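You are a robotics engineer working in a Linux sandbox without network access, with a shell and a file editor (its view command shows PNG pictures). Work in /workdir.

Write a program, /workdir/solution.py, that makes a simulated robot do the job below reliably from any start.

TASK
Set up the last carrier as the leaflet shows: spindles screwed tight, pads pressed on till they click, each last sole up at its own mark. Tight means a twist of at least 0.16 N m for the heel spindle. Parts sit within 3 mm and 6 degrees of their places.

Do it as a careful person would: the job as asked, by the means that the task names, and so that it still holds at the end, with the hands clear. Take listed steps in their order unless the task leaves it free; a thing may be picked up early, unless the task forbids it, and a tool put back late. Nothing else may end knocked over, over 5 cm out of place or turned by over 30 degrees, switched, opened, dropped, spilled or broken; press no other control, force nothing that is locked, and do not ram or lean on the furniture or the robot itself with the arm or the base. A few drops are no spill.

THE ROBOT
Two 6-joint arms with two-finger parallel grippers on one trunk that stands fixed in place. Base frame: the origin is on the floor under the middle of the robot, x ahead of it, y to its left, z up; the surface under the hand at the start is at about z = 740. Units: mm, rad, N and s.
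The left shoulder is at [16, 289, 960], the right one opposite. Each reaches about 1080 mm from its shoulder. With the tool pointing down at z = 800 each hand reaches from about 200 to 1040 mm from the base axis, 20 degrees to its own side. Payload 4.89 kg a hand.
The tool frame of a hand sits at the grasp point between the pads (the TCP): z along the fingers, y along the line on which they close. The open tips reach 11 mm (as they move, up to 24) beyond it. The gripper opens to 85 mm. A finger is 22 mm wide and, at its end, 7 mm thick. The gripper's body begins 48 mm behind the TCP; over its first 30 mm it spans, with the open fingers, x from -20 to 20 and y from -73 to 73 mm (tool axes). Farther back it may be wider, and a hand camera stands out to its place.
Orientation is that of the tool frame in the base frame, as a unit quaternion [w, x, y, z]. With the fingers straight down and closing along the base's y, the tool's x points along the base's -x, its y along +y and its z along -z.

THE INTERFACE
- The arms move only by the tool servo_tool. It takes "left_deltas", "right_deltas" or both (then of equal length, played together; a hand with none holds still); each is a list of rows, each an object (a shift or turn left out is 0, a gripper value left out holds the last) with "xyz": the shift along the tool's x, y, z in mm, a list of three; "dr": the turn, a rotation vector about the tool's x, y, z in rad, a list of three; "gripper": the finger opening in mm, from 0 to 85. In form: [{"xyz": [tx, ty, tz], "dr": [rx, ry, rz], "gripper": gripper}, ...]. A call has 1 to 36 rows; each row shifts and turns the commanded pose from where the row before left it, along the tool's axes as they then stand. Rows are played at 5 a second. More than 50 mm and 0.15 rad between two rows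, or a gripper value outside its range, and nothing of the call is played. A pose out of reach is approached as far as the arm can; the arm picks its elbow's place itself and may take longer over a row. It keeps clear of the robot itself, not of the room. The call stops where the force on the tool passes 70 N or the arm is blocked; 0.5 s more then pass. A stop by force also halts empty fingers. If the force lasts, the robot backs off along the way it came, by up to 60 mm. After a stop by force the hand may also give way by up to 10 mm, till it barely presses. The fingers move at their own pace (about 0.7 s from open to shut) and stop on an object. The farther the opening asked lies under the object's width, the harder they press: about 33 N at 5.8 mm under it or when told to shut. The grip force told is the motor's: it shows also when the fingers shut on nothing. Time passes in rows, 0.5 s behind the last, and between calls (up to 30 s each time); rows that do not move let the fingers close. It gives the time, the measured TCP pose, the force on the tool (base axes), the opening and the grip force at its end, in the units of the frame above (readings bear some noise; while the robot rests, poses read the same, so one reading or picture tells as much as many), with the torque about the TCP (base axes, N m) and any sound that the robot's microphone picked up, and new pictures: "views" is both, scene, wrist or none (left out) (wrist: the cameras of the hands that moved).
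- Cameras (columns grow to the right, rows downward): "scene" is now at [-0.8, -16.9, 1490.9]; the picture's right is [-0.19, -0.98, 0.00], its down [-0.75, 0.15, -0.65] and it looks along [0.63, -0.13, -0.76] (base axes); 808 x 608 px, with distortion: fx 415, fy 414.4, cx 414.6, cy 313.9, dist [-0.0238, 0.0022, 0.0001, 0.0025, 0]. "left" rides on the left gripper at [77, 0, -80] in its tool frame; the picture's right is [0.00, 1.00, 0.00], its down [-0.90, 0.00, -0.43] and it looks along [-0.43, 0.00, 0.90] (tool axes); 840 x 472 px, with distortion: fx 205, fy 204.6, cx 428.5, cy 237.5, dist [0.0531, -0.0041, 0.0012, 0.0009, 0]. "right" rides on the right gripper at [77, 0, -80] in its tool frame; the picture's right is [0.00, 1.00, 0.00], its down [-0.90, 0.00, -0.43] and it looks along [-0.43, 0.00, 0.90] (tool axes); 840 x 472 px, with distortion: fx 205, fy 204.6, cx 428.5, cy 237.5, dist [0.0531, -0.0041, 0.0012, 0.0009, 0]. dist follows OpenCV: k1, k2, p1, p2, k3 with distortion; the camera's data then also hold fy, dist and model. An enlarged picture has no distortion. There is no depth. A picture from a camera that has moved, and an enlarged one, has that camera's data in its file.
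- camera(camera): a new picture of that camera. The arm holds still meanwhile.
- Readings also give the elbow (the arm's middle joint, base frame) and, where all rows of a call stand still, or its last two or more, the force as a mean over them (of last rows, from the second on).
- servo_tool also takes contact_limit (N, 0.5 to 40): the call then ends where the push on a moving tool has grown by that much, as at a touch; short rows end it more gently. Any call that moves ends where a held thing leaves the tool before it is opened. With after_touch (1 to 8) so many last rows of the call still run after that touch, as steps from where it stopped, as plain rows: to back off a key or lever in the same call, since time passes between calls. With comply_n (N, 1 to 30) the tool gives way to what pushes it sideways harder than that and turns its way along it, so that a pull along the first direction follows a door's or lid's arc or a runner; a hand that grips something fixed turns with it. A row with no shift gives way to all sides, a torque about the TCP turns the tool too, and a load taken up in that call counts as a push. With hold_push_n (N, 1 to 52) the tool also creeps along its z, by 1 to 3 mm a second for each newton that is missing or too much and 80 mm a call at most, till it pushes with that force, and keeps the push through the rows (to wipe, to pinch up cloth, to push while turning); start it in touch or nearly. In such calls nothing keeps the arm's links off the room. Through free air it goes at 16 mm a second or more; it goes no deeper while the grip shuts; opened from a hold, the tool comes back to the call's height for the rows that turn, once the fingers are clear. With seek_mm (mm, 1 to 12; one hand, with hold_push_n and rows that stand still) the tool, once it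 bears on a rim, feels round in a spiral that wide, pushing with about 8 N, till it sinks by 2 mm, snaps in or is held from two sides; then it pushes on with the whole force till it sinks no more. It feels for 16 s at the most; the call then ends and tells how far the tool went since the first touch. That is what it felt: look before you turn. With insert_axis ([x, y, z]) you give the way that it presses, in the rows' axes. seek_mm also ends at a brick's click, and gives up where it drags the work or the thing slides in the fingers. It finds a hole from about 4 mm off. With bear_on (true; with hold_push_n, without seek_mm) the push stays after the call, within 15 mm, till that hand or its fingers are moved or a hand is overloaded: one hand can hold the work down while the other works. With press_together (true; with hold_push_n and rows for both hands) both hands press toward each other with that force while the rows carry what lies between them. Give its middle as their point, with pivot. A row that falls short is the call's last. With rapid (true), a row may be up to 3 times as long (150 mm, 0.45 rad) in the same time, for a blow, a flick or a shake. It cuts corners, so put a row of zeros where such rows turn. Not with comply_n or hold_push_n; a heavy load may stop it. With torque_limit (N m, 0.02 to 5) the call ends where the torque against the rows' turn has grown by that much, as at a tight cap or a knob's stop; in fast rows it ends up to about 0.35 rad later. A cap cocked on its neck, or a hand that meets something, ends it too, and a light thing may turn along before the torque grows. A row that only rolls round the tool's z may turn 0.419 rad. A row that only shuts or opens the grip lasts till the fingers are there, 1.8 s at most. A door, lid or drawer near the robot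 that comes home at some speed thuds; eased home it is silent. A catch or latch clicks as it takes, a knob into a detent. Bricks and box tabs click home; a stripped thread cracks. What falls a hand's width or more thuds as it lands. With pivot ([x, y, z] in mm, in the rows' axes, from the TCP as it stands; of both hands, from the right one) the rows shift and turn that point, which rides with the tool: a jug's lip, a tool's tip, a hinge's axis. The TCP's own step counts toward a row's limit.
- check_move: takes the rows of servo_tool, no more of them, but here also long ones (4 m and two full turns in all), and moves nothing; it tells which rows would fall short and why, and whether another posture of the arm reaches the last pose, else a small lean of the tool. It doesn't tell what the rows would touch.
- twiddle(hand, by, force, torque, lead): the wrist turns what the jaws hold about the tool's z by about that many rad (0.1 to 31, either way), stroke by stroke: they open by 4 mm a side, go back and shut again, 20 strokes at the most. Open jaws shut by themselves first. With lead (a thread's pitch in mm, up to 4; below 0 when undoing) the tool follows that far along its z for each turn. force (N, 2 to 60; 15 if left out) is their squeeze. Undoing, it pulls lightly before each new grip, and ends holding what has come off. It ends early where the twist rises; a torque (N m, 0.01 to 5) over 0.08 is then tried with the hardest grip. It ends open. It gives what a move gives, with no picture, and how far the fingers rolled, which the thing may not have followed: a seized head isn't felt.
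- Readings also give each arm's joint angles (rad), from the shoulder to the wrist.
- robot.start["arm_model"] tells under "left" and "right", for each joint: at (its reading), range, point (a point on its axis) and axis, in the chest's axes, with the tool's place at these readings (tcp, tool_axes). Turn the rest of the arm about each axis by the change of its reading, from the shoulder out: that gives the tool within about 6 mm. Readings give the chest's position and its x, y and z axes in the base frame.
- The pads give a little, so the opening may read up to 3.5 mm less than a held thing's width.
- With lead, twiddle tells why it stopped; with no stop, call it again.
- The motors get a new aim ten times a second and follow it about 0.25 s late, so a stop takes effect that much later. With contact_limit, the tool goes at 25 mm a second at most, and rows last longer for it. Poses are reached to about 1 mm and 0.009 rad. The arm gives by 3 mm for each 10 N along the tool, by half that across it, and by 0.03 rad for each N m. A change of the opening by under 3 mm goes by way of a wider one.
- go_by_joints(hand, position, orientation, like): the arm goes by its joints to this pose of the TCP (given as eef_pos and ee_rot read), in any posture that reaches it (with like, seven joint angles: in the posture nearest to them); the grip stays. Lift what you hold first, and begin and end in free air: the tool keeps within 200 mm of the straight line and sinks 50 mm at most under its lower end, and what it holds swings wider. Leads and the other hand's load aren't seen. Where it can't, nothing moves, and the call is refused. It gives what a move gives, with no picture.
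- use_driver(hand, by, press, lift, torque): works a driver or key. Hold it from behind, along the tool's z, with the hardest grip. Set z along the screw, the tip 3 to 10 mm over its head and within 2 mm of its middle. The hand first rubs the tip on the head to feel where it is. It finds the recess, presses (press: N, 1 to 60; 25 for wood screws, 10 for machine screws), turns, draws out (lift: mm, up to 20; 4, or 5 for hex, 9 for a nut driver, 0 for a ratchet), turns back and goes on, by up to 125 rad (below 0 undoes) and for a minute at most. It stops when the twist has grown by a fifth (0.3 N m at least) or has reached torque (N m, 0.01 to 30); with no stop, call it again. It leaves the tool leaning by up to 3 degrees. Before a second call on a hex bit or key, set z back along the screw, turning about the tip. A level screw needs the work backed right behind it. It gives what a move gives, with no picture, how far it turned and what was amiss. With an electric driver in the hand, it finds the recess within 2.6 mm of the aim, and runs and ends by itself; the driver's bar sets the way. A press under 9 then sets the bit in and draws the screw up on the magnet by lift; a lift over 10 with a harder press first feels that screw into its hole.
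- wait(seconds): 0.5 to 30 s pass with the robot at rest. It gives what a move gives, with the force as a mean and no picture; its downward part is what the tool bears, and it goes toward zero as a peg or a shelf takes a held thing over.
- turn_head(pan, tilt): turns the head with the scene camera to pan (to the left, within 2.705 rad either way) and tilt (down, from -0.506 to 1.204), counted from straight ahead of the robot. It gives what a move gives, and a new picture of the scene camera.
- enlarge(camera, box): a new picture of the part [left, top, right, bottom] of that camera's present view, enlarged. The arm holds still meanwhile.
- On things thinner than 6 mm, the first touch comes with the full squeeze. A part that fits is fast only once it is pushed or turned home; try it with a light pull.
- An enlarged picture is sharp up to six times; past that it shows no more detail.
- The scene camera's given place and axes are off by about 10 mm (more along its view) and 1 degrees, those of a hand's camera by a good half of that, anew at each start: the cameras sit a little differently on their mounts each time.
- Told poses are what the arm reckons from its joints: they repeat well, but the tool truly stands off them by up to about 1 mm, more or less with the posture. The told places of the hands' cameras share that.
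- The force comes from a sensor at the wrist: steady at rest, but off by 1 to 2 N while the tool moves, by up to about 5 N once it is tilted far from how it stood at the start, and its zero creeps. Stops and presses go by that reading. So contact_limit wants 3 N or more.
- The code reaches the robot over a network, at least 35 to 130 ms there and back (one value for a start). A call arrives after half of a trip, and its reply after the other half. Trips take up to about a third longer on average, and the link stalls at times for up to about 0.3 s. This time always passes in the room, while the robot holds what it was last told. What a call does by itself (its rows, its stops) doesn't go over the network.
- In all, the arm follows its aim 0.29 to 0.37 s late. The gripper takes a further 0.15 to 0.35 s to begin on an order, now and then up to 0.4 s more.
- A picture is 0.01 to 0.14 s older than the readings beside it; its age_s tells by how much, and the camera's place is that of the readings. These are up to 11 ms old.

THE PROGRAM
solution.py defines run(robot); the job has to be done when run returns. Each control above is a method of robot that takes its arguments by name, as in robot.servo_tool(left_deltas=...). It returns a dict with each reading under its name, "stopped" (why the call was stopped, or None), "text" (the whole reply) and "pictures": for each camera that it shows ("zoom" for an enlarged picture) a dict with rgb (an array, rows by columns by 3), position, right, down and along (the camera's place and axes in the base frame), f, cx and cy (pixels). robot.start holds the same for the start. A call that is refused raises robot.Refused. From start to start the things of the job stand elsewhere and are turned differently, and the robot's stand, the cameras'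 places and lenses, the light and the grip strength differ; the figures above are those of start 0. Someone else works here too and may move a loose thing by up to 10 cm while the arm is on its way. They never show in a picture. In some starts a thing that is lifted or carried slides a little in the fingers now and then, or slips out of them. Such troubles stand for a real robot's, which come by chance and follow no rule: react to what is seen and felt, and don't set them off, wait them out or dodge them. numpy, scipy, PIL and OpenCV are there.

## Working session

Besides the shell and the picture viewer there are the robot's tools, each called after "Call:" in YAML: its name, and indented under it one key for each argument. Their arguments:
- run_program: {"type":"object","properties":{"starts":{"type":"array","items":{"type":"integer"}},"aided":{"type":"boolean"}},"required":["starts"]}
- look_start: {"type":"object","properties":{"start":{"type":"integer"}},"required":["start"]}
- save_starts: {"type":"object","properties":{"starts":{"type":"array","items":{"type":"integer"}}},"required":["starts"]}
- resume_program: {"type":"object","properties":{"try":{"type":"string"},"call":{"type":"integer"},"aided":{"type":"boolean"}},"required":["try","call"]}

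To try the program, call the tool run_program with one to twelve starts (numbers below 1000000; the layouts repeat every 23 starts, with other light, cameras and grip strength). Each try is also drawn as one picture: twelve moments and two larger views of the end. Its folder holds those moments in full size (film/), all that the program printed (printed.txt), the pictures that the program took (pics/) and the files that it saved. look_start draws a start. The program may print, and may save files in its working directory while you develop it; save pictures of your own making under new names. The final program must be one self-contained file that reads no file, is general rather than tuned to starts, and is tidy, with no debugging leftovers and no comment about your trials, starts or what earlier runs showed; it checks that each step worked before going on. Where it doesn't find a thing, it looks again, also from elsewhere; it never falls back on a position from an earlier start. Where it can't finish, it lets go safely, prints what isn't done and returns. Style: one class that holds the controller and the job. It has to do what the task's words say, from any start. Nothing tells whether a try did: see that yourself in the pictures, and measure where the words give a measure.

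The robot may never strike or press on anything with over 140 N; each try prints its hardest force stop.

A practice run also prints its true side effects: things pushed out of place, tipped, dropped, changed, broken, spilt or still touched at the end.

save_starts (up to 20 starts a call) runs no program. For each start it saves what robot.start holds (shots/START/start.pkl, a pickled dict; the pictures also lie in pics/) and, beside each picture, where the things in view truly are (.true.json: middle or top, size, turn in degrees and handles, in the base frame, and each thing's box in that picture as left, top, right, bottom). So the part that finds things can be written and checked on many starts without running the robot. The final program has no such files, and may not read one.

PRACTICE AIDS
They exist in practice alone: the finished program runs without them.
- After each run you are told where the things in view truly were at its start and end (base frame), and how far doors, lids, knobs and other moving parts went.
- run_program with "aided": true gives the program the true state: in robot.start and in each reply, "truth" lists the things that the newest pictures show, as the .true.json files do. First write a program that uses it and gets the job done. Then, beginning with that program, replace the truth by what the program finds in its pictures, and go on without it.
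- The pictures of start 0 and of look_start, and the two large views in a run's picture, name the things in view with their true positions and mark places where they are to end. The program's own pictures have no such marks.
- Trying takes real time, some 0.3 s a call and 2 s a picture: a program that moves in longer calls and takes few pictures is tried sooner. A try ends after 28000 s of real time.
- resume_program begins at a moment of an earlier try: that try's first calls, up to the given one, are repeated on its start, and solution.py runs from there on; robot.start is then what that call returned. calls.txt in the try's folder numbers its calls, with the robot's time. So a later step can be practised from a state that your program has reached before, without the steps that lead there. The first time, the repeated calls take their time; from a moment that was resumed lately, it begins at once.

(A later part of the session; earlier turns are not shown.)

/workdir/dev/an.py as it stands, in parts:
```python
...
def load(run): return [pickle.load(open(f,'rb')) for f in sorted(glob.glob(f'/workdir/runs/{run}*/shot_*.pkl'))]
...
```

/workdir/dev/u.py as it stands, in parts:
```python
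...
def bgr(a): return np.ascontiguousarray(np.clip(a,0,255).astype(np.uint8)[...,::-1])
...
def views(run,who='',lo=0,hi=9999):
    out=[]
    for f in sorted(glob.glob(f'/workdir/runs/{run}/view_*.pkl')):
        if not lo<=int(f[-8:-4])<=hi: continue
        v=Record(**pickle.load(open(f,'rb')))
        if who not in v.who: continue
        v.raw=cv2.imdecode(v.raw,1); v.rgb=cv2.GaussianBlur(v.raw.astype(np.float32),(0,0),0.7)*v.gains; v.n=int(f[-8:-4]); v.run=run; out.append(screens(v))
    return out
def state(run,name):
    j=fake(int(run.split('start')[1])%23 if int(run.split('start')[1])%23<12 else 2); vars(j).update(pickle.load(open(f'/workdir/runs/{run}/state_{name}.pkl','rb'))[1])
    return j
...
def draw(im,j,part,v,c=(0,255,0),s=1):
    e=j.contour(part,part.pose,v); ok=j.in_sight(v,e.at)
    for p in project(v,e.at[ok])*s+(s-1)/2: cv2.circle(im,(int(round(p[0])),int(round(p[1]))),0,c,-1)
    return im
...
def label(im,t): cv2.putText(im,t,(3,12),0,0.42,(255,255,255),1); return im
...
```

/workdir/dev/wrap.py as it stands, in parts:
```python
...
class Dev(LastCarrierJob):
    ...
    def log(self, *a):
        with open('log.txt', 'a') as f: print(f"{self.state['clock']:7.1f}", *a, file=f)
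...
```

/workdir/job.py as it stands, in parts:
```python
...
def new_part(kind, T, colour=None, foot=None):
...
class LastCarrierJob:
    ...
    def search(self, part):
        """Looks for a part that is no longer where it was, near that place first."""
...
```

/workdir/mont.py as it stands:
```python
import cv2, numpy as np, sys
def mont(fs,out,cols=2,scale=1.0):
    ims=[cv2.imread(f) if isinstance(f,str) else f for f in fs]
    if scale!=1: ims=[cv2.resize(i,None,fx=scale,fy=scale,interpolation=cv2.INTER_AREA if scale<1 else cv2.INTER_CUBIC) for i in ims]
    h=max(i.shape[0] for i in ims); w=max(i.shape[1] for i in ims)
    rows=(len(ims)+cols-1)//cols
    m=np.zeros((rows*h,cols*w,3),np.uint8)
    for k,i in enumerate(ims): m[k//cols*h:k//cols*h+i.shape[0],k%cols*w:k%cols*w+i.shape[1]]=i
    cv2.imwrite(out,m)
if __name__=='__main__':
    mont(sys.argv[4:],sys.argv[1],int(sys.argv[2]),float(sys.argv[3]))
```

```bash
cd /workdir; ./lg 031_start14 318 425 '!travel|park' | cut -c1-190
```

```text
318 tighten/fingers l 2 [155.8 -52.9 31.9] F [-0.2 0.4 0.6] w 27.7 21.8
319 screw_home/tighten l 2 [155.8 -52.9 31.9] F [0 0 0.3] w 27.7 21.3
320 screw_home/tighten l 2 [155.8 -52.9 31.9] F [0.2 0 0.1] w 27.7 21.5
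321 screw_home/tighten l 2 [155.8 -52.9 31.9] F [0.4 0.2 0.3] w 27.7 21.9
322 screw_home/tighten l 2 [155.8 -52.9 31.9] F [0.2 0.2 0.5] w 27.7 21.8
323 screw_home/tighten l 2 [155.8 -52.9 31.9] F [0.1 0.1 0.7] w 27.7 21.9
324 screw_home/tighten l 2 [155.8 -52.9 31.9] F [0.3 0.2 0.2] w 27.7 21.7
325 tighten/fingers l 2 [155.8 -52.9 31.9] F [-0.1 0.1 0.5] w 37.2 0.1
326 rise/move l 5 [156 -53.9 103.2] F [-0.1 -0.2 0.4] w 37.2 0.1
327 look left confirm/view_of
 fit seen_at spindle 0.68 [156.33 -53.38 0] moved [0.11 -0.13 0] [0 0 0]
SAVED 4 at call 327
330 look left approach/view_of
 fit settle post 0.85 [440.45 -183 8] moved [1.01 -0.32 0] [0 0 0]
331 approach/move l 4 [440.5 -182.7 99.8] F [0.2 0 0.7] w 36.1 0.1
332 pick/feel l 10 {7} [440.4 -182.6 51.9] F [0.1 0 0.6] w 36.1 0.1
333 pick/move l 3 [440.3 -182.4 52.0] F [-0.1 -0.1 0.4] w 36.1 0.0
334 take/fingers l 2 [440.3 -182.4 52.0] F [-0.2 0.1 0.4] w 20.1 22.3
335 rise/move l 7 [440.3 -182.6 88.2] F [0.1 -0.2 -1.2] w 20.1 21.9
338 look left drop_in/line_up
 sight check_hold post 0.68 in tool [-0.24 0.35 46.31] moved [0.03 0.35 2.26] [0 0 0]
 sight check_hold post 0.69 in tool [-0.24 0.35 46.33] moved [0.03 0.35 2.28] [0 0 0]
 fit relocate hole 1.00 [-155.62 78.05 0] moved [0.38 -0.45 0] [0 0 0]
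339 line_up/move l 3 [-156.5 84.6 96.2] F [0.1 0.3 -1.2] w 19.8 22.0
340 line_up/feel l 7 {6} [-155.6 85.0 61.6] F [0.1 0.3 -0.9] w 19.8 21.9
341 drop_in/feel l 13 {4} [-155.8 85.3 58.6] F [0.8 0.1 1.2] w 19.8 21.5 TOUCH5 
342 insert/move l 6 [-155.1 78.2 62.1] F [0.3 0.4 -1.2] w 19.8 21.8
343 insert/feel l 8 {9.0} [-155.3 78.5 58.1] F [-0.1 -0.2 1.4] w 19.8 22.2 TOUCH6 
344 insert/seek l 3 {'hold_push_n': 10, 'seek_mm': 6} [-161 85.1 55.8] F [-0.8 0.9 6.7] w 19.8 21.8 the left tool went since the first touch: [6.6, 5.4, -2.6]
345 insert/move l 6 [-154.5 77.7 56.2] F [0.3 0 -1] w 19.8 22.1
346 insert/feel l 6 {9.0} [-154.8 78.3 55.0] F [-0.1 -0.2 0.8] w 19.8 21.8 TOUCH4 
347 press/feel l 8 {15.0} [-154.7 78.1 54.6] F [0.4 0.3 0.9] w 19.8 22.0 TOUCH6 
348 insert/move l 4 [-155.6 77.7 58.4] F [0.1 0.1 -1.2] w 19.8 21.8
349 insert/feel l 7 {9.0} [-156.3 78.6 53.5] F [0.1 0 -0.8] w 19.8 21.8 TOUCH6 
350 press/feel l 7 {15.0} [-156.7 78.6 43.1] F [0.5 1.2 4.5] w 19.8 21.7
351 let_go/fingers l 2 [-156.7 78.5 43.0] F [0.1 0 0.6] w 36.1 0.0
352 rise/move l 5 [-156.1 78.0 106.2] F [0.1 -0.1 0.5] w 36.1 0.2
353 look left confirm/view_of
 fit seen_at post 0.25 [-155.86 77.67 0] moved [-0.24 -0.38 0] [0 0 0]
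TROUBLE Traceback (most recent call last):
354 free_hands/fingers l 2 [-156.1 78.0 106.2] F [-0.1 0.1 0.4] w 52.1 0.1
355 take_stock/free_hands l 16 {15} [-155.9 77.5 186.3] F [-0.1 -0.1 0.2] w 52.1 0.1
358 look left follow_plate/view_from_above
 fit follow_plate plate 0.98 [0.54 -0.38 0] moved [0.54 -0.38 0] [0 0 0]
361 look left take_stock/view_from_above
 fit seen_at post 0.48 [-155.49 78.11 0] moved [0.13 0.06 0] [0 0 0]
364 rise/move l 3 [-156.5 77.9 108.2] F [-0.1 0 0.1] w 60.0 0.0
365 look left confirm/view_of
 fit seen_at post 0.27 [-156.04 77.4 0] moved [-0.42 -0.65 0] [0 0 0]
TROUBLE Traceback (most recent call last):
366 free_hands/fingers l 2 [-156.5 77.9 108.2] F [-0.1 0 0.1] w 76.0 0.1
367 take_stock/free_hands l 16 {15} [-156.9 77.5 188.6] F [-0.1 0 0] w 76.0 0.1
370 look left follow_plate/view_from_above
 fit follow_plate plate 0.99 [0.43 -0.43 0] moved [0.43 -0.43 0] [0 0 0]
373 look left take_stock/view_from_above
 fit seen_at post 0.44 [-154.98 77.59 0] moved [0.64 -0.46 0] [0 0 0]
SEARCH post [-155.62 78.05 0]
376 look left <genexpr>/view_from_above
379 look left borne_out/view_from_above
379 BORNE post True [-155.88 93.11 10] [-156.22 93.3 9.12] [-0.03 1 -0.02] 0.78
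FOUND [-155.12 57.82 9.66] [-0.03 1 -0.02]
382 look left approach/view_of
 fit settle post 0.84 [379.21 -183.02 7.98] moved [-0.71 -0.62 0] [0 0 0]
383 approach/move l 4 [379.5 -183.0 100.2] F [0 0.1 0.5] w 35.7 0.0
384 pick/feel l 10 {7} [379.4 -183.2 51.6] F [-0.4 -0.3 0.5] w 35.7 0.1
385 pick/move l 3 [379.4 -183.1 51.8] F [-0.5 -0.2 0.4] w 35.7 0.1
386 take/fingers l 2 [379.5 -182.8 52.9] F [-0.4 0.2 0.5] w 20.1 22.0
387 rise/move l 7 [379.1 -182.9 88.5] F [-0.1 -0.3 -1.5] w 20.1 21.6
390 look left drop_in/line_up
 sight check_hold post 0.81 in tool [-0.16 -0.17 45.91] moved [-0.04 -0.16 2.15] [0 -0.01 0]
 fit relocate hole 0.49 [-156.29 76.76 0] moved [-0.29 -1.74 0] [0 0 0]
391 line_up/move l 4 [-155.9 83.8 94.8] F [-0.1 -0.1 -0.9] w 20.1 21.6
392 line_up/feel l 7 {6} [-156.6 83.6 77.2] F [0.3 0.2 1.9] w 20.1 22.0 TOUCH6 
393 rise/move l 3 [-156 83.7 107.3] F [0 -0.3 -0.7] w 20.1 21.5
396 look left drop_in/line_up
 sight check_hold post 0.46 in tool [0.09 -0.15 65.33] moved [-0.02 -0.2 0.08] [0 0 0]
 sight check_hold post 0.48 in tool [0.09 -0.16 65.36] moved [-0.02 -0.21 0.12] [0 0 0]
 fit relocate hole 0.51 [-156.11 76.09 0] moved [0.19 -0.67 0] [0 0 0]
397 line_up/move l 4 [-156.5 82.9 116.2] F [-0.2 0 -1.2] w 20.1 22.1
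398 line_up/feel l 7 {6} [-155.4 82.9 83.0] F [-0.2 -0.2 -0.8] w 20.1 22.1
399 drop_in/feel l 13 {4} [-155.6 82.9 77.2] F [-0.4 -0.3 1.1] w 20.1 22.1 TOUCH6 
400 insert/move l 5 [-155.8 76.6 80.8] F [-0.3 0.1 -1] w 20.1 22.0
401 insert/feel l 8 {9.0} [-155.9 76.4 77.2] F [-0.4 0.3 1.2] w 20.1 21.8 TOUCH5 
402 insert/seek l 3 {'hold_push_n': 10, 'seek_mm': 6} [-154.7 71.3 74.5] F [-0.1 -0.4 6.9] w 19.8 21.6 the left tool went since the first touch: [-5.2, -1.2, -2.5]
403 insert/move l 5 [-155.0 75.6 75.7] F [-0.3 -0.2 -1.1] w 19.8 21.9
404 insert/feel l 6 {9.0} [-155.6 76.4 75.0] F [0.1 0 1] w 19.8 22.1 TOUCH4 
405 insert/move l 4 [-156.4 75.8 78.5] F [-0.4 -0.3 -1.2] w 19.8 21.5
406 insert/feel l 7 {9.0} [-157.0 75.3 75.0] F [0 0.4 1.1] w 19.8 21.8 TOUCH4 
407 insert/move l 4 [-156.7 77.0 79.0] F [-0.4 -0.1 -1.1] w 19.8 21.7
408 insert/feel l 8 {9.0} [-157.1 76.9 74.8] F [-0.6 -0.1 1.3] w 19.8 21.7 TOUCH4 
409 insert/move l 4 [-155.0 75.6 79.0] F [-0.4 -0.3 -1.4] w 19.8 22.2
410 insert/feel l 8 {9.0} [-155.3 75.1 74.7] F [0.1 -0.2 1.5] w 19.8 21.7 TOUCH6 
411 insert/move l 4 [-156.1 77.6 78.5] F [-0.4 -0.3 -1] w 19.8 22.3
412 insert/feel l 7 {9.0} [-155.6 77.5 74.7] F [-0.4 -0.1 1.8] w 19.8 21.8 TOUCH5 
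413 insert/move l 4 [-154.0 76.7 78.2] F [-0.5 -0.1 -1] w 19.8 22.3
414 insert/feel l 7 {9.0} [-153.9 76.7 74.5] F [0 -0.4 1.3] w 19.8 21.6 TOUCH6 
415 insert/move l 4 [-157.3 78.0 78.2] F [-0.3 -0.3 -1] w 19.8 21.9
416 insert/feel l 7 {9.0} [-157.2 78.1 74.8] F [-0.7 -0.4 1.5] w 19.8 21.2 TOUCH5 
417 insert/move l 4 [-157.9 75.8 78.5] F [-0.7 -0.3 -0.8] w 19.8 22.0
418 insert/feel l 7 {9.0} [-157.9 75.9 74.8] F [-0.3 -0.2 1.7] w 19.8 22.0 TOUCH5 
419 insert/seek l 3 {'hold_push_n': 10, 'seek_mm': 6} [-152.2 75.4 55.6] F [-0.2 -1.6 6.7] w 19.8 21.5 the left tool went since the first touch: [-0.7, -5.9, -19.1] stopped in row 3 (left ha
420 let_go/fingers l 2 [-152.2 75.4 55.6] F [-0.1 -0.1 0.7] w 36.1 0.0
421 rise/move l 5 [-152.1 75.2 120.8] F [-0.2 -0.2 0.5] w 36.1 0.0
422 look left confirm/view_of
 fit seen_at post 0.15 [-156.56 76.05 0] moved [-0.45 -0.04 0] [0 0 0]
TROUBLE Traceback (most recent call last):
423 free_hands/fingers l 2 [-152.1 75.2 120.7] F [-0.4 0 0.2] w 52.1 0.0
424 take_stock/free_hands l 16 {15} [-152.4 76.1 200.7] F [0.1 -0.5 0.2] w 52.1 0.1
```

```bash
cd /workdir && ./lg 031_start15 530 578 | cut -c1-330; grep -A16 TROUBLE runs/031_start15/log.txt | head -24 | grep -v "\^\^"
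```

```text
530 INFEASIBLE right 24 [330 -102.8 311.04]
531 INFEASIBLE right 25 [330 -102.8 311.04]
532 INFEASIBLE right 25 [330 -102.8 311.04]
533 INFEASIBLE right 25 [330 -102.8 311.04]
534 INFEASIBLE right 21 [330 -102.8 311.04]
535 INFEASIBLE right 23 [330 -102.8 311.04]
536 INFEASIBLE right 25 [330 -102.8 311.04]
537 INFEASIBLE right 21 [330 -102.8 311.04]
538 INFEASIBLE right 24 [330 -102.8 311.04]
539 INFEASIBLE right 25 [330 -102.8 311.04]
540 INFEASIBLE right 22 [330 -102.8 311.04]
541 INFEASIBLE right 24 [330 -102.8 311.04]
542 INFEASIBLE right 25 [330 -102.8 311.04]
543 INFEASIBLE right 22 [330 -102.8 311.04]
544 INFEASIBLE right 24 [330 -102.8 311.04]
545 INFEASIBLE right 25 [330 -102.8 311.04]
546 INFEASIBLE right 22 [330 -102.8 311.04]
547 INFEASIBLE right 24 [330 -102.8 311.04]
548 INFEASIBLE right 25 [330 -102.8 311.04]
549 travel/move r 25 [333.6 -96.7 313.7] F [2.2 0.3 0] w 76.4 0.1 right hand out of reach, approached as far as the arm can: row 23 (row 23: the arm would meet the other arm; short by 5.0 mm and 0.0 rad)
550 look left pass_last/measure_last
551 look right pass_last/measure_last
 sight measure_last last 0.63 in tool [21.1 13.5 5.99] moved [-0.07 -0.98 2.97] [0.05 0.01 0]
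 sight measure_last last 0.64 in tool [20.91 13.62 6.05] moved [-0.26 -0.86 3.03] [0.05 0.01 0]
 sight glimpse last 0.52 in tool [21.94 13.47 5.97] moved [1.03 -0.15 -0.08] [0 0 0]
552 pass_last/move r 5 [333.7 -96.7 313.7] F [2.5 -0.1 -0.3] w 76.4 0.0 right hand out of reach, approached as far as the arm can: row 1 (row 1: the arm would meet the other arm; short by 13.0 mm and 0.052 rad)
TROUBLE Traceback (most recent call last):
553 free_hands/fingers r 2 [333.6 -96.6 313.7] F [2.3 0 0] w 85.3 0.1
554 take_stock/free_hands r 16 {15} [333.6 -98.6 317.8] F [2.2 0.3 0.3] w 85.3 0.0 right hand out of reach, approached as far as the arm can: row 2 (row 2: the arm would meet the other arm; short by 5.0 mm and 0.0 rad)
555 free_hands/fingers l 2 [329.5 -22.9 234.2] F [-0.6 -2.9 -4.1] w 58.5 21.9
557 travel/move r 25 [1184.3 -68.3 362.0] F [0.5 -0.8 -0.8] w 85.3 0.1
559 travel/move l 3 [328.3 -23.9 234.7] F [-0.5 -2.9 -4.7] w 58.5 22.0
561 travel/move r 25 [332.1 -98.9 312.9] F [1.8 -0.2 0.4] w 76.4 0.1
562 look left pass_last/measure_last
563 look right pass_last/measure_last
 sight measure_last last 0.69 in tool [21.12 13.5 6.11] moved [0.22 -0.12 0.06] [0 0 0]
 sight measure_last last 0.70 in tool [21.1 13.55 6.15] moved [0.2 -0.07 0.1] [0 0 0]
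 sight glimpse last 0.53 in tool [21.39 13.52 6.07] moved [0.29 -0.03 -0.08] [0 0 0]
564 pass_last/move r 5 [331.1 -99.4 308.5] F [2.4 0.1 0.4] w 75.9 0.1 right hand out of reach, approached as far as the arm can: row 1 (row 1: the arm would meet the other arm; short by 7.0 mm and 0.0 rad)
TROUBLE Traceback (most recent call last):
565 free_hands/fingers r 2 [331.1 -99.3 308.4] F [2.3 0.3 0.2] w 85.3 0.1
566 take_stock/free_hands r 16 {15} [331.1 -99.3 308.5] F [2.3 0.4 0.4] w 85.3 0.1 right hand out of reach, approached as far as the arm can: row 1 (row 1: the arm would meet the other arm; short by 5.0 mm and 0.0 rad)
567 free_hands/fingers l 2 [328.2 -23.9 234.7] F [-0.5 -3 -4.4] w 58.0 21.5
569 travel/move r 25 [1184.5 -64.7 357.8] F [0.3 -0.6 -0.6] w 85.3 0.1
571 travel/move l 3 [327.3 -22.7 234.0] F [-0.4 -2.9 -4.1] w 58.0 22.0
573 travel/move r 25 [331.9 -99.2 312.0] F [2 -0.2 0] w 75.9 0.1
574 look left pass_last/measure_last
575 look right pass_last/measure_last
 sight measure_last last 0.69 in tool [21.12 13.53 6.07] moved [0.01 -0.03 -0.07] [0 0 0]
 sight measure_last last 0.69 in tool [21.12 13.53 6.07] moved [0.01 -0.03 -0.07] [0 0 0]
 sight glimpse last 0.52 in tool [21.39 13.52 6.03] moved [0.28 -0.01 -0.04] [0 0 0]
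576 pass_last/move r 5 [331.9 -99.1 310.0] F [2.4 0.4 0.5] w 75.9 0.0 right hand out of reach, approached as far as the arm can: row 1 (row 1: the arm would meet the other arm; short by 8.0 mm and 0.0 rad)
TROUBLE Traceback (most recent call last):
577 free_hands/fingers r 2 [331.4 -99.2 309.8] F [2.5 0.2 0.3] w 85.3 0.1
578 take_stock/free_hands r 17 {15} [331.4 -99.2 309.8] F [2.8 0.3 0.4] w 85.3 0.0 right hand out of reach, approached as far as the arm can: row 1 (row 1: the arm would meet the other arm; short by 4.0 mm and 0.0 rad)
 1040.1 TROUBLE Traceback (most recent call last):
  File "solution.py", line 2217, in g
    try: return f(*a)
  File "solution.py", line 2017, in set_last
    hand = self.bring_last(last, spindle, seat)
  File "solution.py", line 1959, in bring_last
    self.pass_last(last)
  File "solution.py", line 1924, in pass_last
    self.move(taker, *(grip @ pose(p=-back * UP) for back in backs), step=15)
  File "solution.py", line 517, in move
    raise RuntimeError(f'the {hand} arm did not get to its goal')
RuntimeError: the right arm did not get to its goal

 1041.6 553 take_stock/free_hands/fingers r 2  [333.56 -96.61 313.67] F [2.3 0.  0. ] M [0.   0.3  0.19] w 85.3 0.1
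--
 1061.5 TROUBLE Traceback (most recent call last):
  File "solution.py", line 2217, in g
    try: return f(*a)
  File "solution.py", line 2017, in set_last
    hand = self.bring_last(last, spindle, seat)
```

```bash
cd /workdir/dev && cat > h8.py <<'E'
from u import *
run=sys.argv[1]; ns=list(map(int,sys.argv[2:]))
fits=pickle.load(open(f'/workdir/runs/{run}/fits.pkl','rb')); j=state(run,'0')
ims=[]
for n in ns:
    v=views(run,'',n,n)[0]; im=bgr(v.raw); im0=im.copy()
    for f in fits:
        if f[0]==n: draw(im,j,new_part(f[2],f[5],f[3],f[4]),v)
    for x in (im0,im):
        x=cv2.resize(x,(480,int(480*x.shape[0]/x.shape[1])),interpolation=cv2.INTER_AREA); ims.append(label(x,f"{n} {v.who}"))
h=max(i.shape[0] for i in ims); ims=[np.pad(i,((0,h-i.shape[0]),(0,0),(0,0))) for i in ims]
while len(ims)%4: ims.append(ims[0]*0)
cv2.imwrite('/tmp/a.png',np.vstack([np.hstack(ims[i:i+4]) for i in range(0,len(ims),4)]))
E
sed -i 's/j=fake(int(run.split(.start.)\[1\])%23 if int(run.split(.start.)\[1\])%23<12 else 2)/j=fake(2)/' u.py; python3 h8.py 031_start14 353 361 373 376 379 390; cat /workdir/src/p3_fit.py
```

```text
    # ---------------------------------------------------------------- matching parts to pictures

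    @staticmethod
    def in_sight(view, points):
        """Which points lie within the view and behind neither hand."""
        pixels, local = project(view, points), apply(inv(view.pose), points)
        free = (local[:, 2] > 20) & (pixels > 3).all(1) & (pixels < np.array(view.rgb.shape[1::-1]) - 4).all(1)
        for tool, boxes in view.screens:
            start, eye = apply(inv(tool), local)[:, None, None], inv(tool)[:3, 3]
            shares = (boxes[:8] + [[-0.5], [0.5]] - start) / (eye - start + 1e-9)
            free &= ~(shares.min(2).max(2).clip(0) < shares.max(2).min(2).clip(None, 1)).any(1)
        return free

    def contour(self, part, T, view):
        """The part's edges as the view shows them: points, directions across them and lengths."""
        edges = part.bare if T[2, 2] < 0.9 else part.edges
        ray = apply(inv(T), view.pose[:3, 3]) - edges.at
        one, two = ((ray * normal).sum(1) > 0 for normal in (edges.one, edges.two))
        keep = (one != two) | (one & edges.sharp & (part.kind != 'last'))
        ray = ray[keep] / np.linalg.norm(ray[keep], axis=1, keepdims=True)
        outward, run = (edges.one + edges.two)[keep], edges.run[keep]
        across = np.where(edges.sharp[keep, None], np.cross(run, ray), np.cross(np.cross(ray, outward), ray))
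        across *= np.sign((across * outward).sum(1, keepdims=True))
        across /= np.linalg.norm(across, axis=1, keepdims=True) + 1e-9
        return Record(at=apply(T, edges.at[keep]), across=across @ T[:3, :3].T, outer=(one != two)[keep],
                      length=np.abs((run * np.cross(across, ray)).sum(1)))

    def contrast(self, part, edge, inner, outer):
        """How much the colours on the two sides of each edge point look like the part's edge."""
        step = np.linalg.norm(inner - outer, axis=-1) / (np.linalg.norm(inner + outer, axis=-1) / 2 + 30)
        if part.kind in ('pad', 'last'):
            within, beyond = tint(inner, part.colour), tint(outer, part.colour)
            step *= np.where(edge.outer[:, None], (within - beyond).clip(0), within * beyond)
        return np.nan_to_num(step)

    def fit(self, part, views, slack, reach=6., axes=None):
        """Draws the part onto its edges in the views and gives the share of them that is seen.

        slack tells how far it may shift along and turn about the axes, reach how far to search.
        """
        pivot = pose(p=apply(part.pose, part.middle)) if axes is None else axes
        start, x, stiffness = inv(pivot) @ part.pose, np.zeros(6), np.diag(1 / np.square(slack))
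        for span in np.geomspace(reach, 1.2, 9):
            normal, pull, seen, total = stiffness.copy(), -stiffness @ x, 0., 1e-6
            for view in views:
                edge = self.contour(part, part.pose, view)
                length = edge.length * self.in_sight(view, edge.at)
                pixel = np.linalg.norm(pivot[:3, 3] - view.pose[:3, 3]) / view.f
                offsets, gap = np.linspace(-1, 1, 25) * (span + pixel), max(0.6, 1.3 * pixel, span / 6)
                sides = [sample(view.rgb, project(view, edge.at[:, None] + (offsets + side)[:, None]
                                                  * edge.across[:, None])) for side in (-gap, gap)]
                strength = self.contrast(part, edge, *sides)
                peak = (strength * np.exp(-0.5 * (offsets / offsets[-1]) ** 2)).argmax(1)
                top = strength[np.arange(len(peak)), peak]
                ridge = (strength - 0.7 * top[:, None]).clip(1e-9) * (np.abs(offsets - offsets[peak, None]) <= gap)
                miss = (ridge * offsets).sum(1) / ridge.sum(1)
                found = length * np.minimum(top / 0.1, 1) ** 2 * (peak % 24 > 0)
                weight = found / (1 + (2.5 * miss / offsets[-1]) ** 2) ** 2 / (0.3 + pixel) ** 2 / 5
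                across = edge.across @ pivot[:3, :3]
                slopes = np.c_[across, np.cross(apply(inv(pivot), edge.at) - x[:3], across)]
                normal += slopes.T @ (slopes * weight[:, None])
                pull += slopes.T @ (weight * miss)
                seen += found[np.abs(miss) < 0.5 + pixel].sum()
                total += max(length.sum(), 0.4 * edge.length.sum())
            x += np.linalg.solve(normal, pull)
            part.pose = pivot @ twist(x) @ start
        return seen / total

    def has_colour(self, part, view):
        if not part.colour:
            return True
        hull = cv2.convexHull(project(view, apply(part.pose, part.edges.at)).astype(np.int32))
        inside = cv2.fillConvexPoly(np.zeros(view.rgb.shape[:2], np.uint8), hull, 1) > 0
        return inside.any() and tint(view.rgb[inside], part.colour).mean() > part.share

    def scan(self, part, view, rests, step):
        """Poses, the likeliest first, at which the view may show the part in one of its ways of resting."""
        hits, tile = [], 20 * step
        shifts = grid((-tile / 2,) * 2, (tile / 2 - step,) * 2, step).reshape(-1, 3)
        near = cv2.blur(tint(view.rgb, part.colour), (25, 25)) if part.colour else None
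        for spot in grid(*TABLE_TOP + tile / 2, tile).reshape(-1, 3):
            around = spot + shifts + apply(rests[0], part.middle)[2] * UP
            visible = self.in_sight(view, around)
            if part.colour:
                visible &= sample(near, project(view, around)[None])[0] > part.share / 3
            for rest in rests if visible.any() else ():
                T = shifted(rest, spot - apply(rest, part.middle) * [1, 1, 0])
                edge = self.contour(part, T, view)
                picks = np.searchsorted(np.cumsum(edge.length), np.linspace(0, edge.length.sum(), 50)[1:-1])
                edge = Record(**{name: values[picks] for name, values in vars(edge).items()})
                points = edge.at[:, None] + shifts[visible]
                weight = self.in_sight(view, edge.at + shifts[visible].mean(0)) / len(picks)

                def score(direction):
                    sides = (sample(view.rgb, project(view, points + side * direction[:, None]))
                             for side in (-0.8 * step, 0.8 * step))
                    return weight @ np.minimum(self.contrast(part, edge, *sides) / 0.2, 1)

                scores = score(edge.across) - score(np.cross(edge.across, unit(view.pose[:3, 3] - T[:3, 3])))
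                hits += [(scores[i], shifted(T, shifts[visible][i])) for i in np.flatnonzero(scores > 0.2)]
        return [T for _, T in sorted(hits, key=lambda hit: -hit[0])]

    @staticmethod
    def ink(views, points):
        """How much of its outline's rectangle the letter in a patch of points fills; an R beats an L."""
        shares = []
        for view in views:
            grey = sample(view.rgb.max(2), project(view, points))
            if np.isnan(grey).any():
                continue
            for blob in blobs(grey < np.percentile(grey, (2, 70)).mean(), 60):
                x, y, w, h = blob.box
                sides = cv2.minAreaRect(np.argwhere(blob.labels == blob.index).astype(np.float32))[1]
                if (min(x, y) > 0 and x + w < grey.shape[1] and y + h < grey.shape[0]
                        and 21 < max(sides) < 55 and min(sides) > 0.42 * max(sides)):
                    shares.append(blob.area / (sides[0] + 1) / (sides[1] + 1))
                    break
        return np.median(shares) if shares else None
```

View /tmp/a.png

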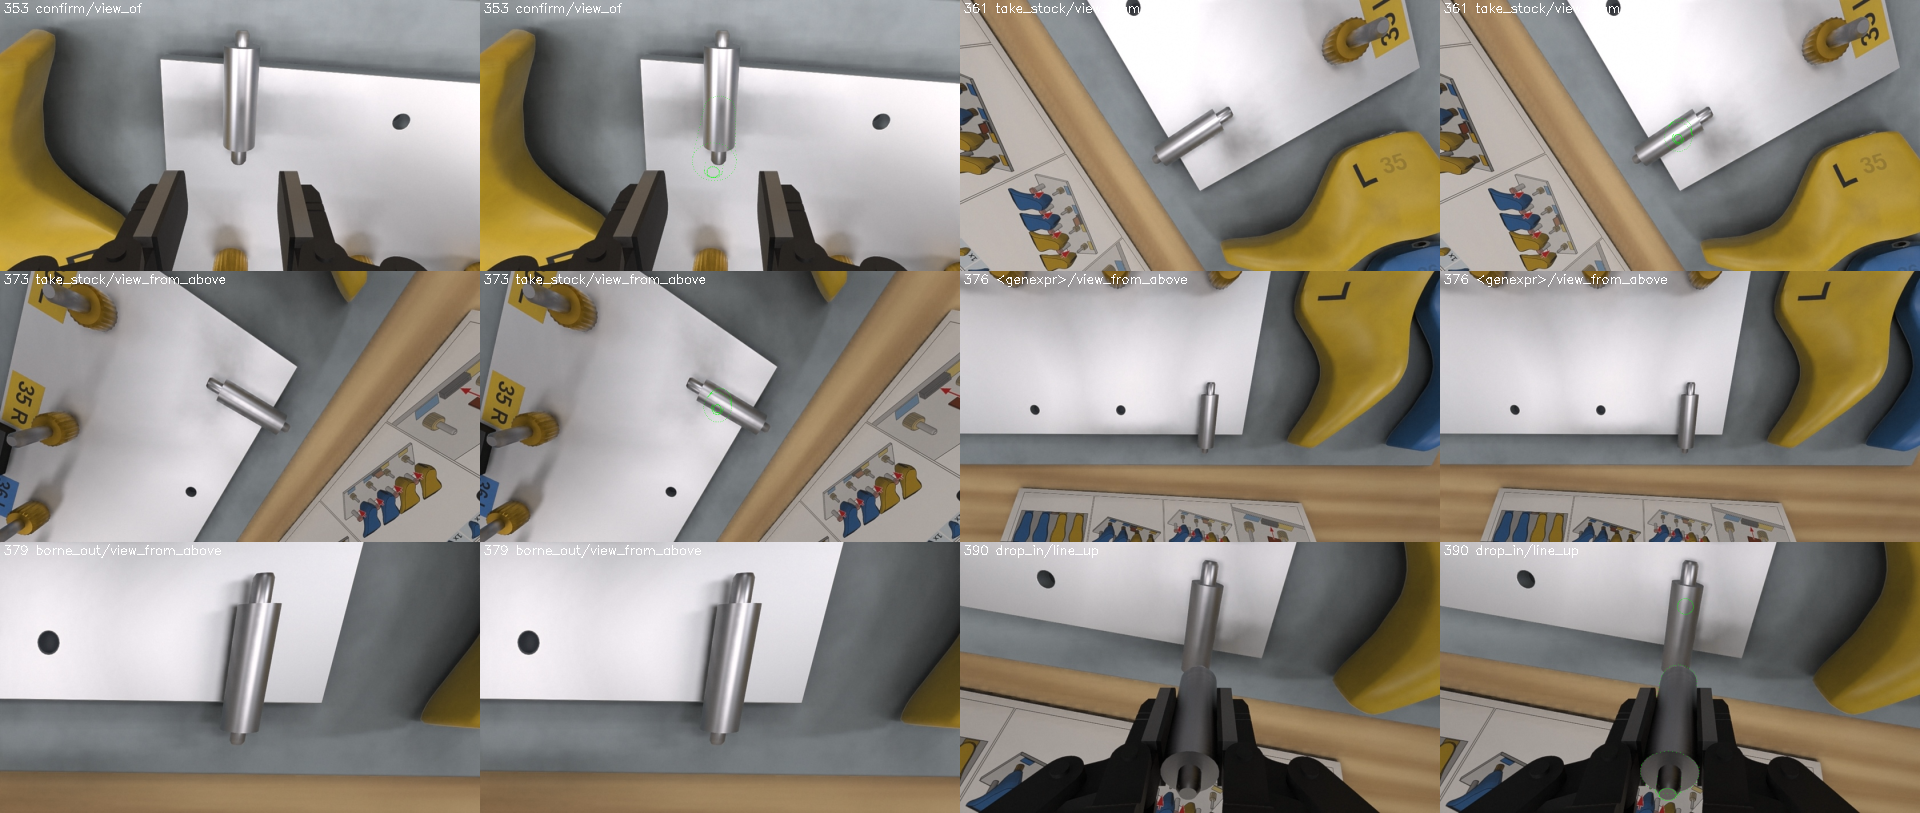

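```bash
cd /workdir && cat > dev/s4.py <<'E'
import re,glob,sys,numpy as np,collections
cnt=collections.Counter()
for run in sorted(sum((glob.glob('/workdir/runs/'+p) for p in sys.argv[1:]),[])):
    try: L=[l for l in open(run+'/log.txt') if re.match(r'\s*[\d.]+ (\d+|TROUBLE) ',l)]
    except: continue
    seq=None; out=[]
    for l in L:
        m=re.search(r'(\w+)/(\w+)/(feel|seek) \w .*?\[([-\d. ]*?)\] F \[(.*?)\].* w ([\d.]+) ([\d.]+)',l)
        if m and m.group(2)=='drop_in' and 17<float(m.group(6))<23: seq=[]; p0=np.array(m.group(4).split(),float); g=m.group(7)
        elif seq is not None and m and 'insert' in m.group(1,2):
            p=np.array(m.group(4).split(),float); k={'insert':'f','press':'P'}[m.group(2)] if m.group(3)=='feel' else 'S'
            if not seq: p1=p
            seq.append(f"{k}{(p0-p)[2]:.0f}"+(f"({(p-p1)[0]:.1f},{(p-p1)[1]:.1f})" if k=='S' else ''))
        elif seq is not None and ('let_go' in l or 'TROUBLE' in l):
            out.append(' '.join(seq)); cnt[len(seq)>1]+=1; seq=None
    if out: print(run.split('/')[-1],g,' | '.join(out))
print(cnt)
E
python3 dev/s4.py '02[147]_*' '031*'
```

```text
024_start23 31.9 f0 S13(-2.0,-0.5) | f13 | f13 | f-0 S13(2.0,-0.6)
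024_start25 39.4 f13 | f13 | f13 | f13
024_start26 28.3 f13 | f13 | f0 S2(5.2,-2.1) f1 f1 f1 f1 f2 f2 f1 f1 S15(2.8,0.8) | f0 S13(2.8,0.4)
024_start27 42.8 f13 | f-0 S13(2.9,-1.1) | f13 | f13 | f13
024_start28 24.1 f13 | f0 S14(0.6,-2.8)
024_start29 36.7 f13 | f13 | f13 | f13
024_start30 22.1 f13 | f13 | f13 | f0 S13(-1.8,3.3)
024_start32 41.8 f13 | f13 | f13 | f13
024_start33 38.6 f1 S12(2.5,1.8) | f13 | f13 | f13 | f13
024_start34 39.3 f13 | f13 | f13 | f13
027_start24 27.4 f0 S13(1.9,-1.6) | f13 | f0 S13(1.2,0.6) | f0 S13(1.9,0.6)
027_start26 28.3 f13 | f13 | f13 | f13
027_start28 24.0 f13 | f13 | f13 | f13
027_start33 39.2 f13 | f13 | f13 | f13
027_start49 40.3 f13 | f13 | f13 | f13
031_start12 41.7 f13 | f13 | f13 | f13
031_start13 31.4 f12 | f13 | f13 | f13
031_start14 21.9 f0 S3(-5.7,6.6) f4 P4 f5 P16 | f0 S3(1.2,-5.1) f2 f2 f2 f3 f3 f3 f2 f2 S22(3.7,-1.0) | f0 S11(-0.5,2.7) | f13 | f0 S13(1.1,-0.1)
031_start15 21.7 f13 | f13 | f13 | f13
031_start16 30.4 f3 S14(0.3,-2.5) | f13 | f13 | f13
031_start17 29.7 f13 | f13 | f13 | f13
Counter({False: 69, True: 16})
```

```bash
cd /workdir && grep -H "slipped\|left the tool" runs/0{19,21,24,27,31}_*/printed.txt | sed 's/runs.//; s/.printed.txt//' | cut -c1-150; ls -d runs/0{19,21,24,27,31}_* | wc -l; cd dev; python3 h8.py 031_start14 422 942 >/dev/null 2>&1; ls ../runs/031_start14/view_09* ; ../lg 031_start14 425 950 'SEARCH|FOUND|BORNE|TROUBLE|take/fing|let_go' | cut -c1-150
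```

```text
019_start3:[step 4 call 262: the left arm was stopped: stopped in row 7 (left hand): the held thing left the tool; the commanded pose is no]
021_start3:[step 5 call 434: the right arm was stopped: stopped in row 13 (right hand): the held thing left the tool; the commanded pose is]
021_start4:[step 3 call 213: the left arm was stopped: stopped in row 7 (left hand): the held thing left the tool; the commanded pose is no]
024_start23:[step 5 call 336: the right arm was stopped: stopped in row 19 (right hand): the held thing left the tool; the commanded pose is]
024_start28:[step 1 call 70: the left arm was stopped: stopped in row 7 (left hand): the held thing left the tool; the commanded pose is no]
027_start49:[step 4 call 299: the left arm was stopped: stopped in row 21 (left hand): the held thing left the tool; the commanded pose is n]
027_start49:[step 7 call 429: the right arm was stopped: stopped in row 7 (right hand): the held thing left the tool; the commanded pose is ]
39
../runs/031_start14/view_0901.pkl
../runs/031_start14/view_0904.pkl
../runs/031_start14/view_0907.pkl
../runs/031_start14/view_0910.pkl
../runs/031_start14/view_0913.pkl
../runs/031_start14/view_0916.pkl
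../runs/031_start14/view_0919.pkl
../runs/031_start14/view_0922.pkl
../runs/031_start14/view_0925.pkl
../runs/031_start14/view_0928.pkl
../runs/031_start14/view_0931.pkl
../runs/031_start14/view_0934.pkl
../runs/031_start14/view_0937.pkl
../runs/031_start14/view_0940.pkl
../runs/031_start14/view_0943.pkl
../runs/031_start14/view_0948.pkl
../runs/031_start14/view_0952.pkl
../runs/031_start14/view_0956.pkl
../runs/031_start14/view_0960.pkl
../runs/031_start14/view_0963.pkl
../runs/031_start14/view_0966.pkl
SEARCH post [-156.11 76.09 0]
436 BORNE post True [-5.24 94.21 10] [-4.38 95.01 7.88] [0.33 -0.94 0.01] 0.57
FOUND [-16.18 128.49 7.42] [0.33 -0.94 0.01]
446 take/fingers l 2 [-0.7 90.4 30.6] F [2.2 0.1 1.9] w 19.8 21.8
457 let_go/fingers l 2 [-166.3 63.1 41.4] F [3.3 -2.8 5.4] w 36.5 0.0
466 take/fingers l 2 [320.0 -183.0 52.2] F [-0.1 -0.3 0.6] w 20.1 21.5
476 let_go/fingers l 2 [-51.1 78.5 44.2] F [-0.2 -0.1 0.6] w 36.1 0.0
485 take/fingers l 2 [260.4 -182.7 52.2] F [-0.4 -0.7 0.8] w 19.8 21.7
496 let_go/fingers l 2 [52.9 78.1 43.8] F [-0.3 -0.5 0.4] w 36.1 0.0
SEARCH post [-155.12 57.82 9.66]
510 BORNE post False [-188.78 96.26 10] [-187.96 96.53 7.21] [0.1 0.99 -0.02] 0.40
516 BORNE post False [-193.67 63.16 10] [-193.24 61.81 14.11] [0 -1 0.03] 0.29
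537 BORNE post False [-183.01 78.68 10] [-183.26 77.78 10.63] [0.01 -1 -0.01] 0.34
540 BORNE post False [82.57 -225.6 -2] [84.31 -225.28 -8.5] [1 0.01 0.03] 0.43
543 BORNE post False [-83.59 -224.23 -2] [-82.72 -224.19 -6.69] [-1 0.01 0.05] 0.42
546 BORNE post False [218.41 -225.16 -2] [217.85 -225.15 -7.35] [-1 0 0.01] 0.47
564 BORNE post False [-204.82 66.25 10] [-203.34 65.58 12.77] [0.02 -1 -0.06] 0.49
567 BORNE post False [376.95 -215.31 -2] [377.52 -211.29 4.63] [-1 0 -0.01] 0.30
570 BORNE post False [-369.05 -213.63 -2] [-368.35 -213.59 -0.52] [1 -0.06 0] 0.24
573 BORNE post False [-186.95 -78.69 10] [-187.86 -79.23 8.58] [0.01 -1 -0.01] 0.23
591 BORNE post False [103.51 -225.3 -2] [105.68 -225.63 -8.48] [-1 -0.01 -0.01] 0.40
594 BORNE post False [-199.04 -78.49 10] [-198.23 -79.24 8.66] [-0.04 -1 0.06] 0.17
597 BORNE post False [-142.99 -281.37 43.5] [-143.07 -281.4 43.5] [0 0 1] 0.14
600 BORNE post False [-32.78 -225.39 -2] [-34.12 -225.95 -10.1] [1 0 0.01] 0.38
615 BORNE post False [-280.43 221.69 -11] [-281.42 221.05 -14.57] [-1 0.08 -0.05] 0.45
618 BORNE post False [-206.33 83.96 10] [-205.01 83.31 9.1] [-0.03 1 -0.04] 0.36
621 BORNE post False [-285.57 237.46 43.5] [-283.93 237.59 43.5] [0 0 1] 0.17
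624 BORNE post False [592.39 128.96 43.5] [591.7 129.01 43.5] [0 0 1] 0.16
TROUBLE Traceback (most recent call last):
SEARCH post [-155.12 57.82 9.66]
634 BORNE post False [-189.62 66.98 10] [-190.37 67.47 7] [-0.02 -1 -0.03] 0.49
640 BORNE post False [-193.42 66.43 10] [-192.85 65.8 15.86] [0 -1 0.04] 0.35
661 BORNE post False [-427.31 -208.8 -2] [-427.57 -209.15 -5.84] [-1 0 0.07] 0.17
664 BORNE post False [184.02 -81.11 10] [184.62 -79.66 9.16] [0.01 -1 0.02] 0.20
667 BORNE post False [-83.68 -224.45 -2] [-83.32 -223.66 -3.35] [-1 0 0.03] 0.45
670 BORNE post False [-93.72 -245.61 -11] [-93.31 -246.73 -20.92] [1 0 0.01] 0.35
688 BORNE post False [-204.75 66.62 10] [-203.32 65.93 12.86] [0.02 -1 -0.06] 0.50
691 BORNE post False [377.26 -215.61 -2] [374.56 -218.72 -6.73] [-1 0.01 0.02] 0.39
694 BORNE post False [-377.5 -213.72 -2] [-376.2 -211.47 1.06] [-1 0 -0.01] 0.31
697 BORNE post False [-187.26 -79.09 10] [-187.42 -78.83 9.88] [-0.02 -1 -0.03] 0.17
715 BORNE post False [-199.42 -78.78 10] [-199.15 -79.16 9.62] [0 -1 0.02] 0.09
718 BORNE post False [-47.71 -225.21 -2] [-48.15 -225.82 -9.93] [-1 0 0] 0.38
721 BORNE post False [-3.88 -225.14 -2] [-4.67 -225.75 -9.81] [1 0 0] 0.37
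724 BORNE post False [-441.34 -218.27 -2] [-441.95 -221.16 -13.48] [-1 0.01 0.02] 0.58
739 BORNE post False [-207.02 72.81 10] [-199.22 72.62 -1.91] [0.02 -1 0.02] 0.40
742 BORNE post False [-270.47 221.76 -11] [-272.56 219.25 -2.11] [0.96 -0.3 0] 0.44
745 BORNE post False [-192.16 87.37 10] [-191.46 87.49 14.29] [0.05 0.99 0.1] 0.30
748 BORNE post False [-470.77 43.24 -2] [-472.35 42.5 -11.67] [-0.01 1 -0.01] 0.35
TROUBLE Traceback (most recent call last):
SEARCH post [-155.12 57.82 9.66]
759 BORNE post False [-189.74 66.85 10] [-190.56 67.82 6.61] [-0.02 -1 -0.02] 0.51
765 BORNE post False [-193.55 62.97 10] [-193.03 60.89 14.78] [0 -1 0.02] 0.30
786 BORNE post False [-350.46 -208.11 -2] [-350.36 -208.43 -5.51] [-1 0 0.01] 0.19
789 BORNE post False [-183.51 77.87 10] [-183.43 77.76 9.95] [0.01 -1 -0.01] 0.28
792 BORNE post False [-81.98 -224.13 -2] [-82.25 -223.07 -2.13] [-1 0.01 0.04] 0.45
795 BORNE post False [-83.77 -224.29 -2] [-84.47 -225.07 -7.84] [-1 0 0.01] 0.45
813 BORNE post False [-205.14 66.61 10] [-203.29 67.31 7.97] [0 -1 0.03] 0.48
816 BORNE post False [376.52 -215.67 -2] [374.3 -219.28 -7.58] [-1 0.01 0.02] 0.40
819 BORNE post False [-378.26 -213.5 -2] [-377.6 -211.11 1.4] [-1 0 -0.01] 0.29
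822 BORNE post False [-183.09 94.45 10] [-183.37 96.46 11.57] [-0.04 1 0.08] 0.35
840 BORNE post False [-180.8 -224.2 -2] [-182.65 -224.3 -6.32] [1 0 0.01] 0.39
843 BORNE post False [29.29 -223.89 -2] [29.38 -224.34 -5.3] [1 0 0.02] 0.36
846 BORNE post False [-34.86 -223.76 -2] [-35.46 -224.13 -5] [1 0.01 0.03] 0.38
849 BORNE post False [-187.04 -80.55 10] [-186.5 -80.79 11.46] [0.02 -1 0] 0.44
864 BORNE post False [-280.61 221.72 -11] [-281.48 220.99 -14.75] [-1 0.07 -0.03] 0.45
867 BORNE post False [-206.64 83.67 10] [-206.3 83.35 10.7] [0.01 1 -0.05] 0.30
870 BORNE post False [592.35 129.23 43.5] [591.92 129.25 43.5] [0 0 1] 0.12
873 BORNE post False [-471.08 -5.32 -2] [-473.17 -7.24 -12.84] [0 -1 0] 0.41
TROUBLE Traceback (most recent call last):
SEARCH post [-155.12 57.82 9.66]
883 BORNE post False [-189.64 66.7 10] [-190.35 67.49 7.21] [-0.02 -1 -0.03] 0.49
889 BORNE post False [-193.59 62.75 10] [-193.09 60.81 14.99] [0 -1 0.03] 0.27
910 BORNE post False [-414.3 -208.31 -2] [-414.33 -208.39 -3.71] [1 0.03 0.01] 0.17
913 BORNE post False [82.96 -225.3 -2] [81.99 -224.79 -6.54] [1 0 0.01] 0.40
916 BORNE post False [184.13 -80.89 10] [189.81 -79.4 3.7] [0.02 -1 0] 0.36
919 BORNE post False [-184.22 -81.24 10] [-188.51 -79.78 4.85] [-0.01 -1 0] 0.28
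937 BORNE post False [-205.01 66.44 10] [-204.17 66.58 9.35] [0 -1 0.03] 0.49
940 BORNE post False [-383.18 -213.78 -2] [-382.74 -215.27 -4.23] [-1 -0.01 -0.01] 0.10
943 BORNE post True [377.03 -215.52 -2] [378.3 -210.87 5.86] [-1 -0.01 -0.03] 0.59
FOUND [413.78 -210.46 6.88] [-1 -0.01 -0.03]
TROUBLE Traceback (most recent call last):
TROUBLE Traceback (most recent call last):
```

```bash
cd /workdir/dev; cat > h9.py <<'E'
from u import *
run=sys.argv[1]; ns=list(map(int,sys.argv[2:])); ims=[]
for n in ns:
    v=views(run,'',n,n)[0]; x=bgr(v.raw); ims.append(label(cv2.resize(x,(560,int(560*x.shape[0]/x.shape[1])),interpolation=cv2.INTER_AREA),f"{n} {v.who}"))
h=max(i.shape[0] for i in ims); ims=[np.pad(i,((0,h-i.shape[0]),(0,0),(0,0))) for i in ims]
while len(ims)%3: ims.append(ims[0]*0)
cv2.imwrite('/tmp/a.png',np.vstack([np.hstack(ims[i:i+3]) for i in range(0,len(ims),3)]))
E
ls ../runs/031_start14/ | grep view_0[45] | tr -d 'view_.pkl' | tr '\n' ' '; python3 h9.py 031_start14 433 436 504 507 510 516
```

```text
0422 0427 0430 0433 0436 0439 0442 0450 0459 0462 0470 0478 0481 0489 0498 0501 0504 0507 0510 0513 0516 0519 0522 0525 0528 0531 0534 0537 0540 0543 0546 0549 0552 0555 0558 0561 0564 0567 0570 0573 0576 0579 0582 0585 0588 0591 0594 0597 
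```

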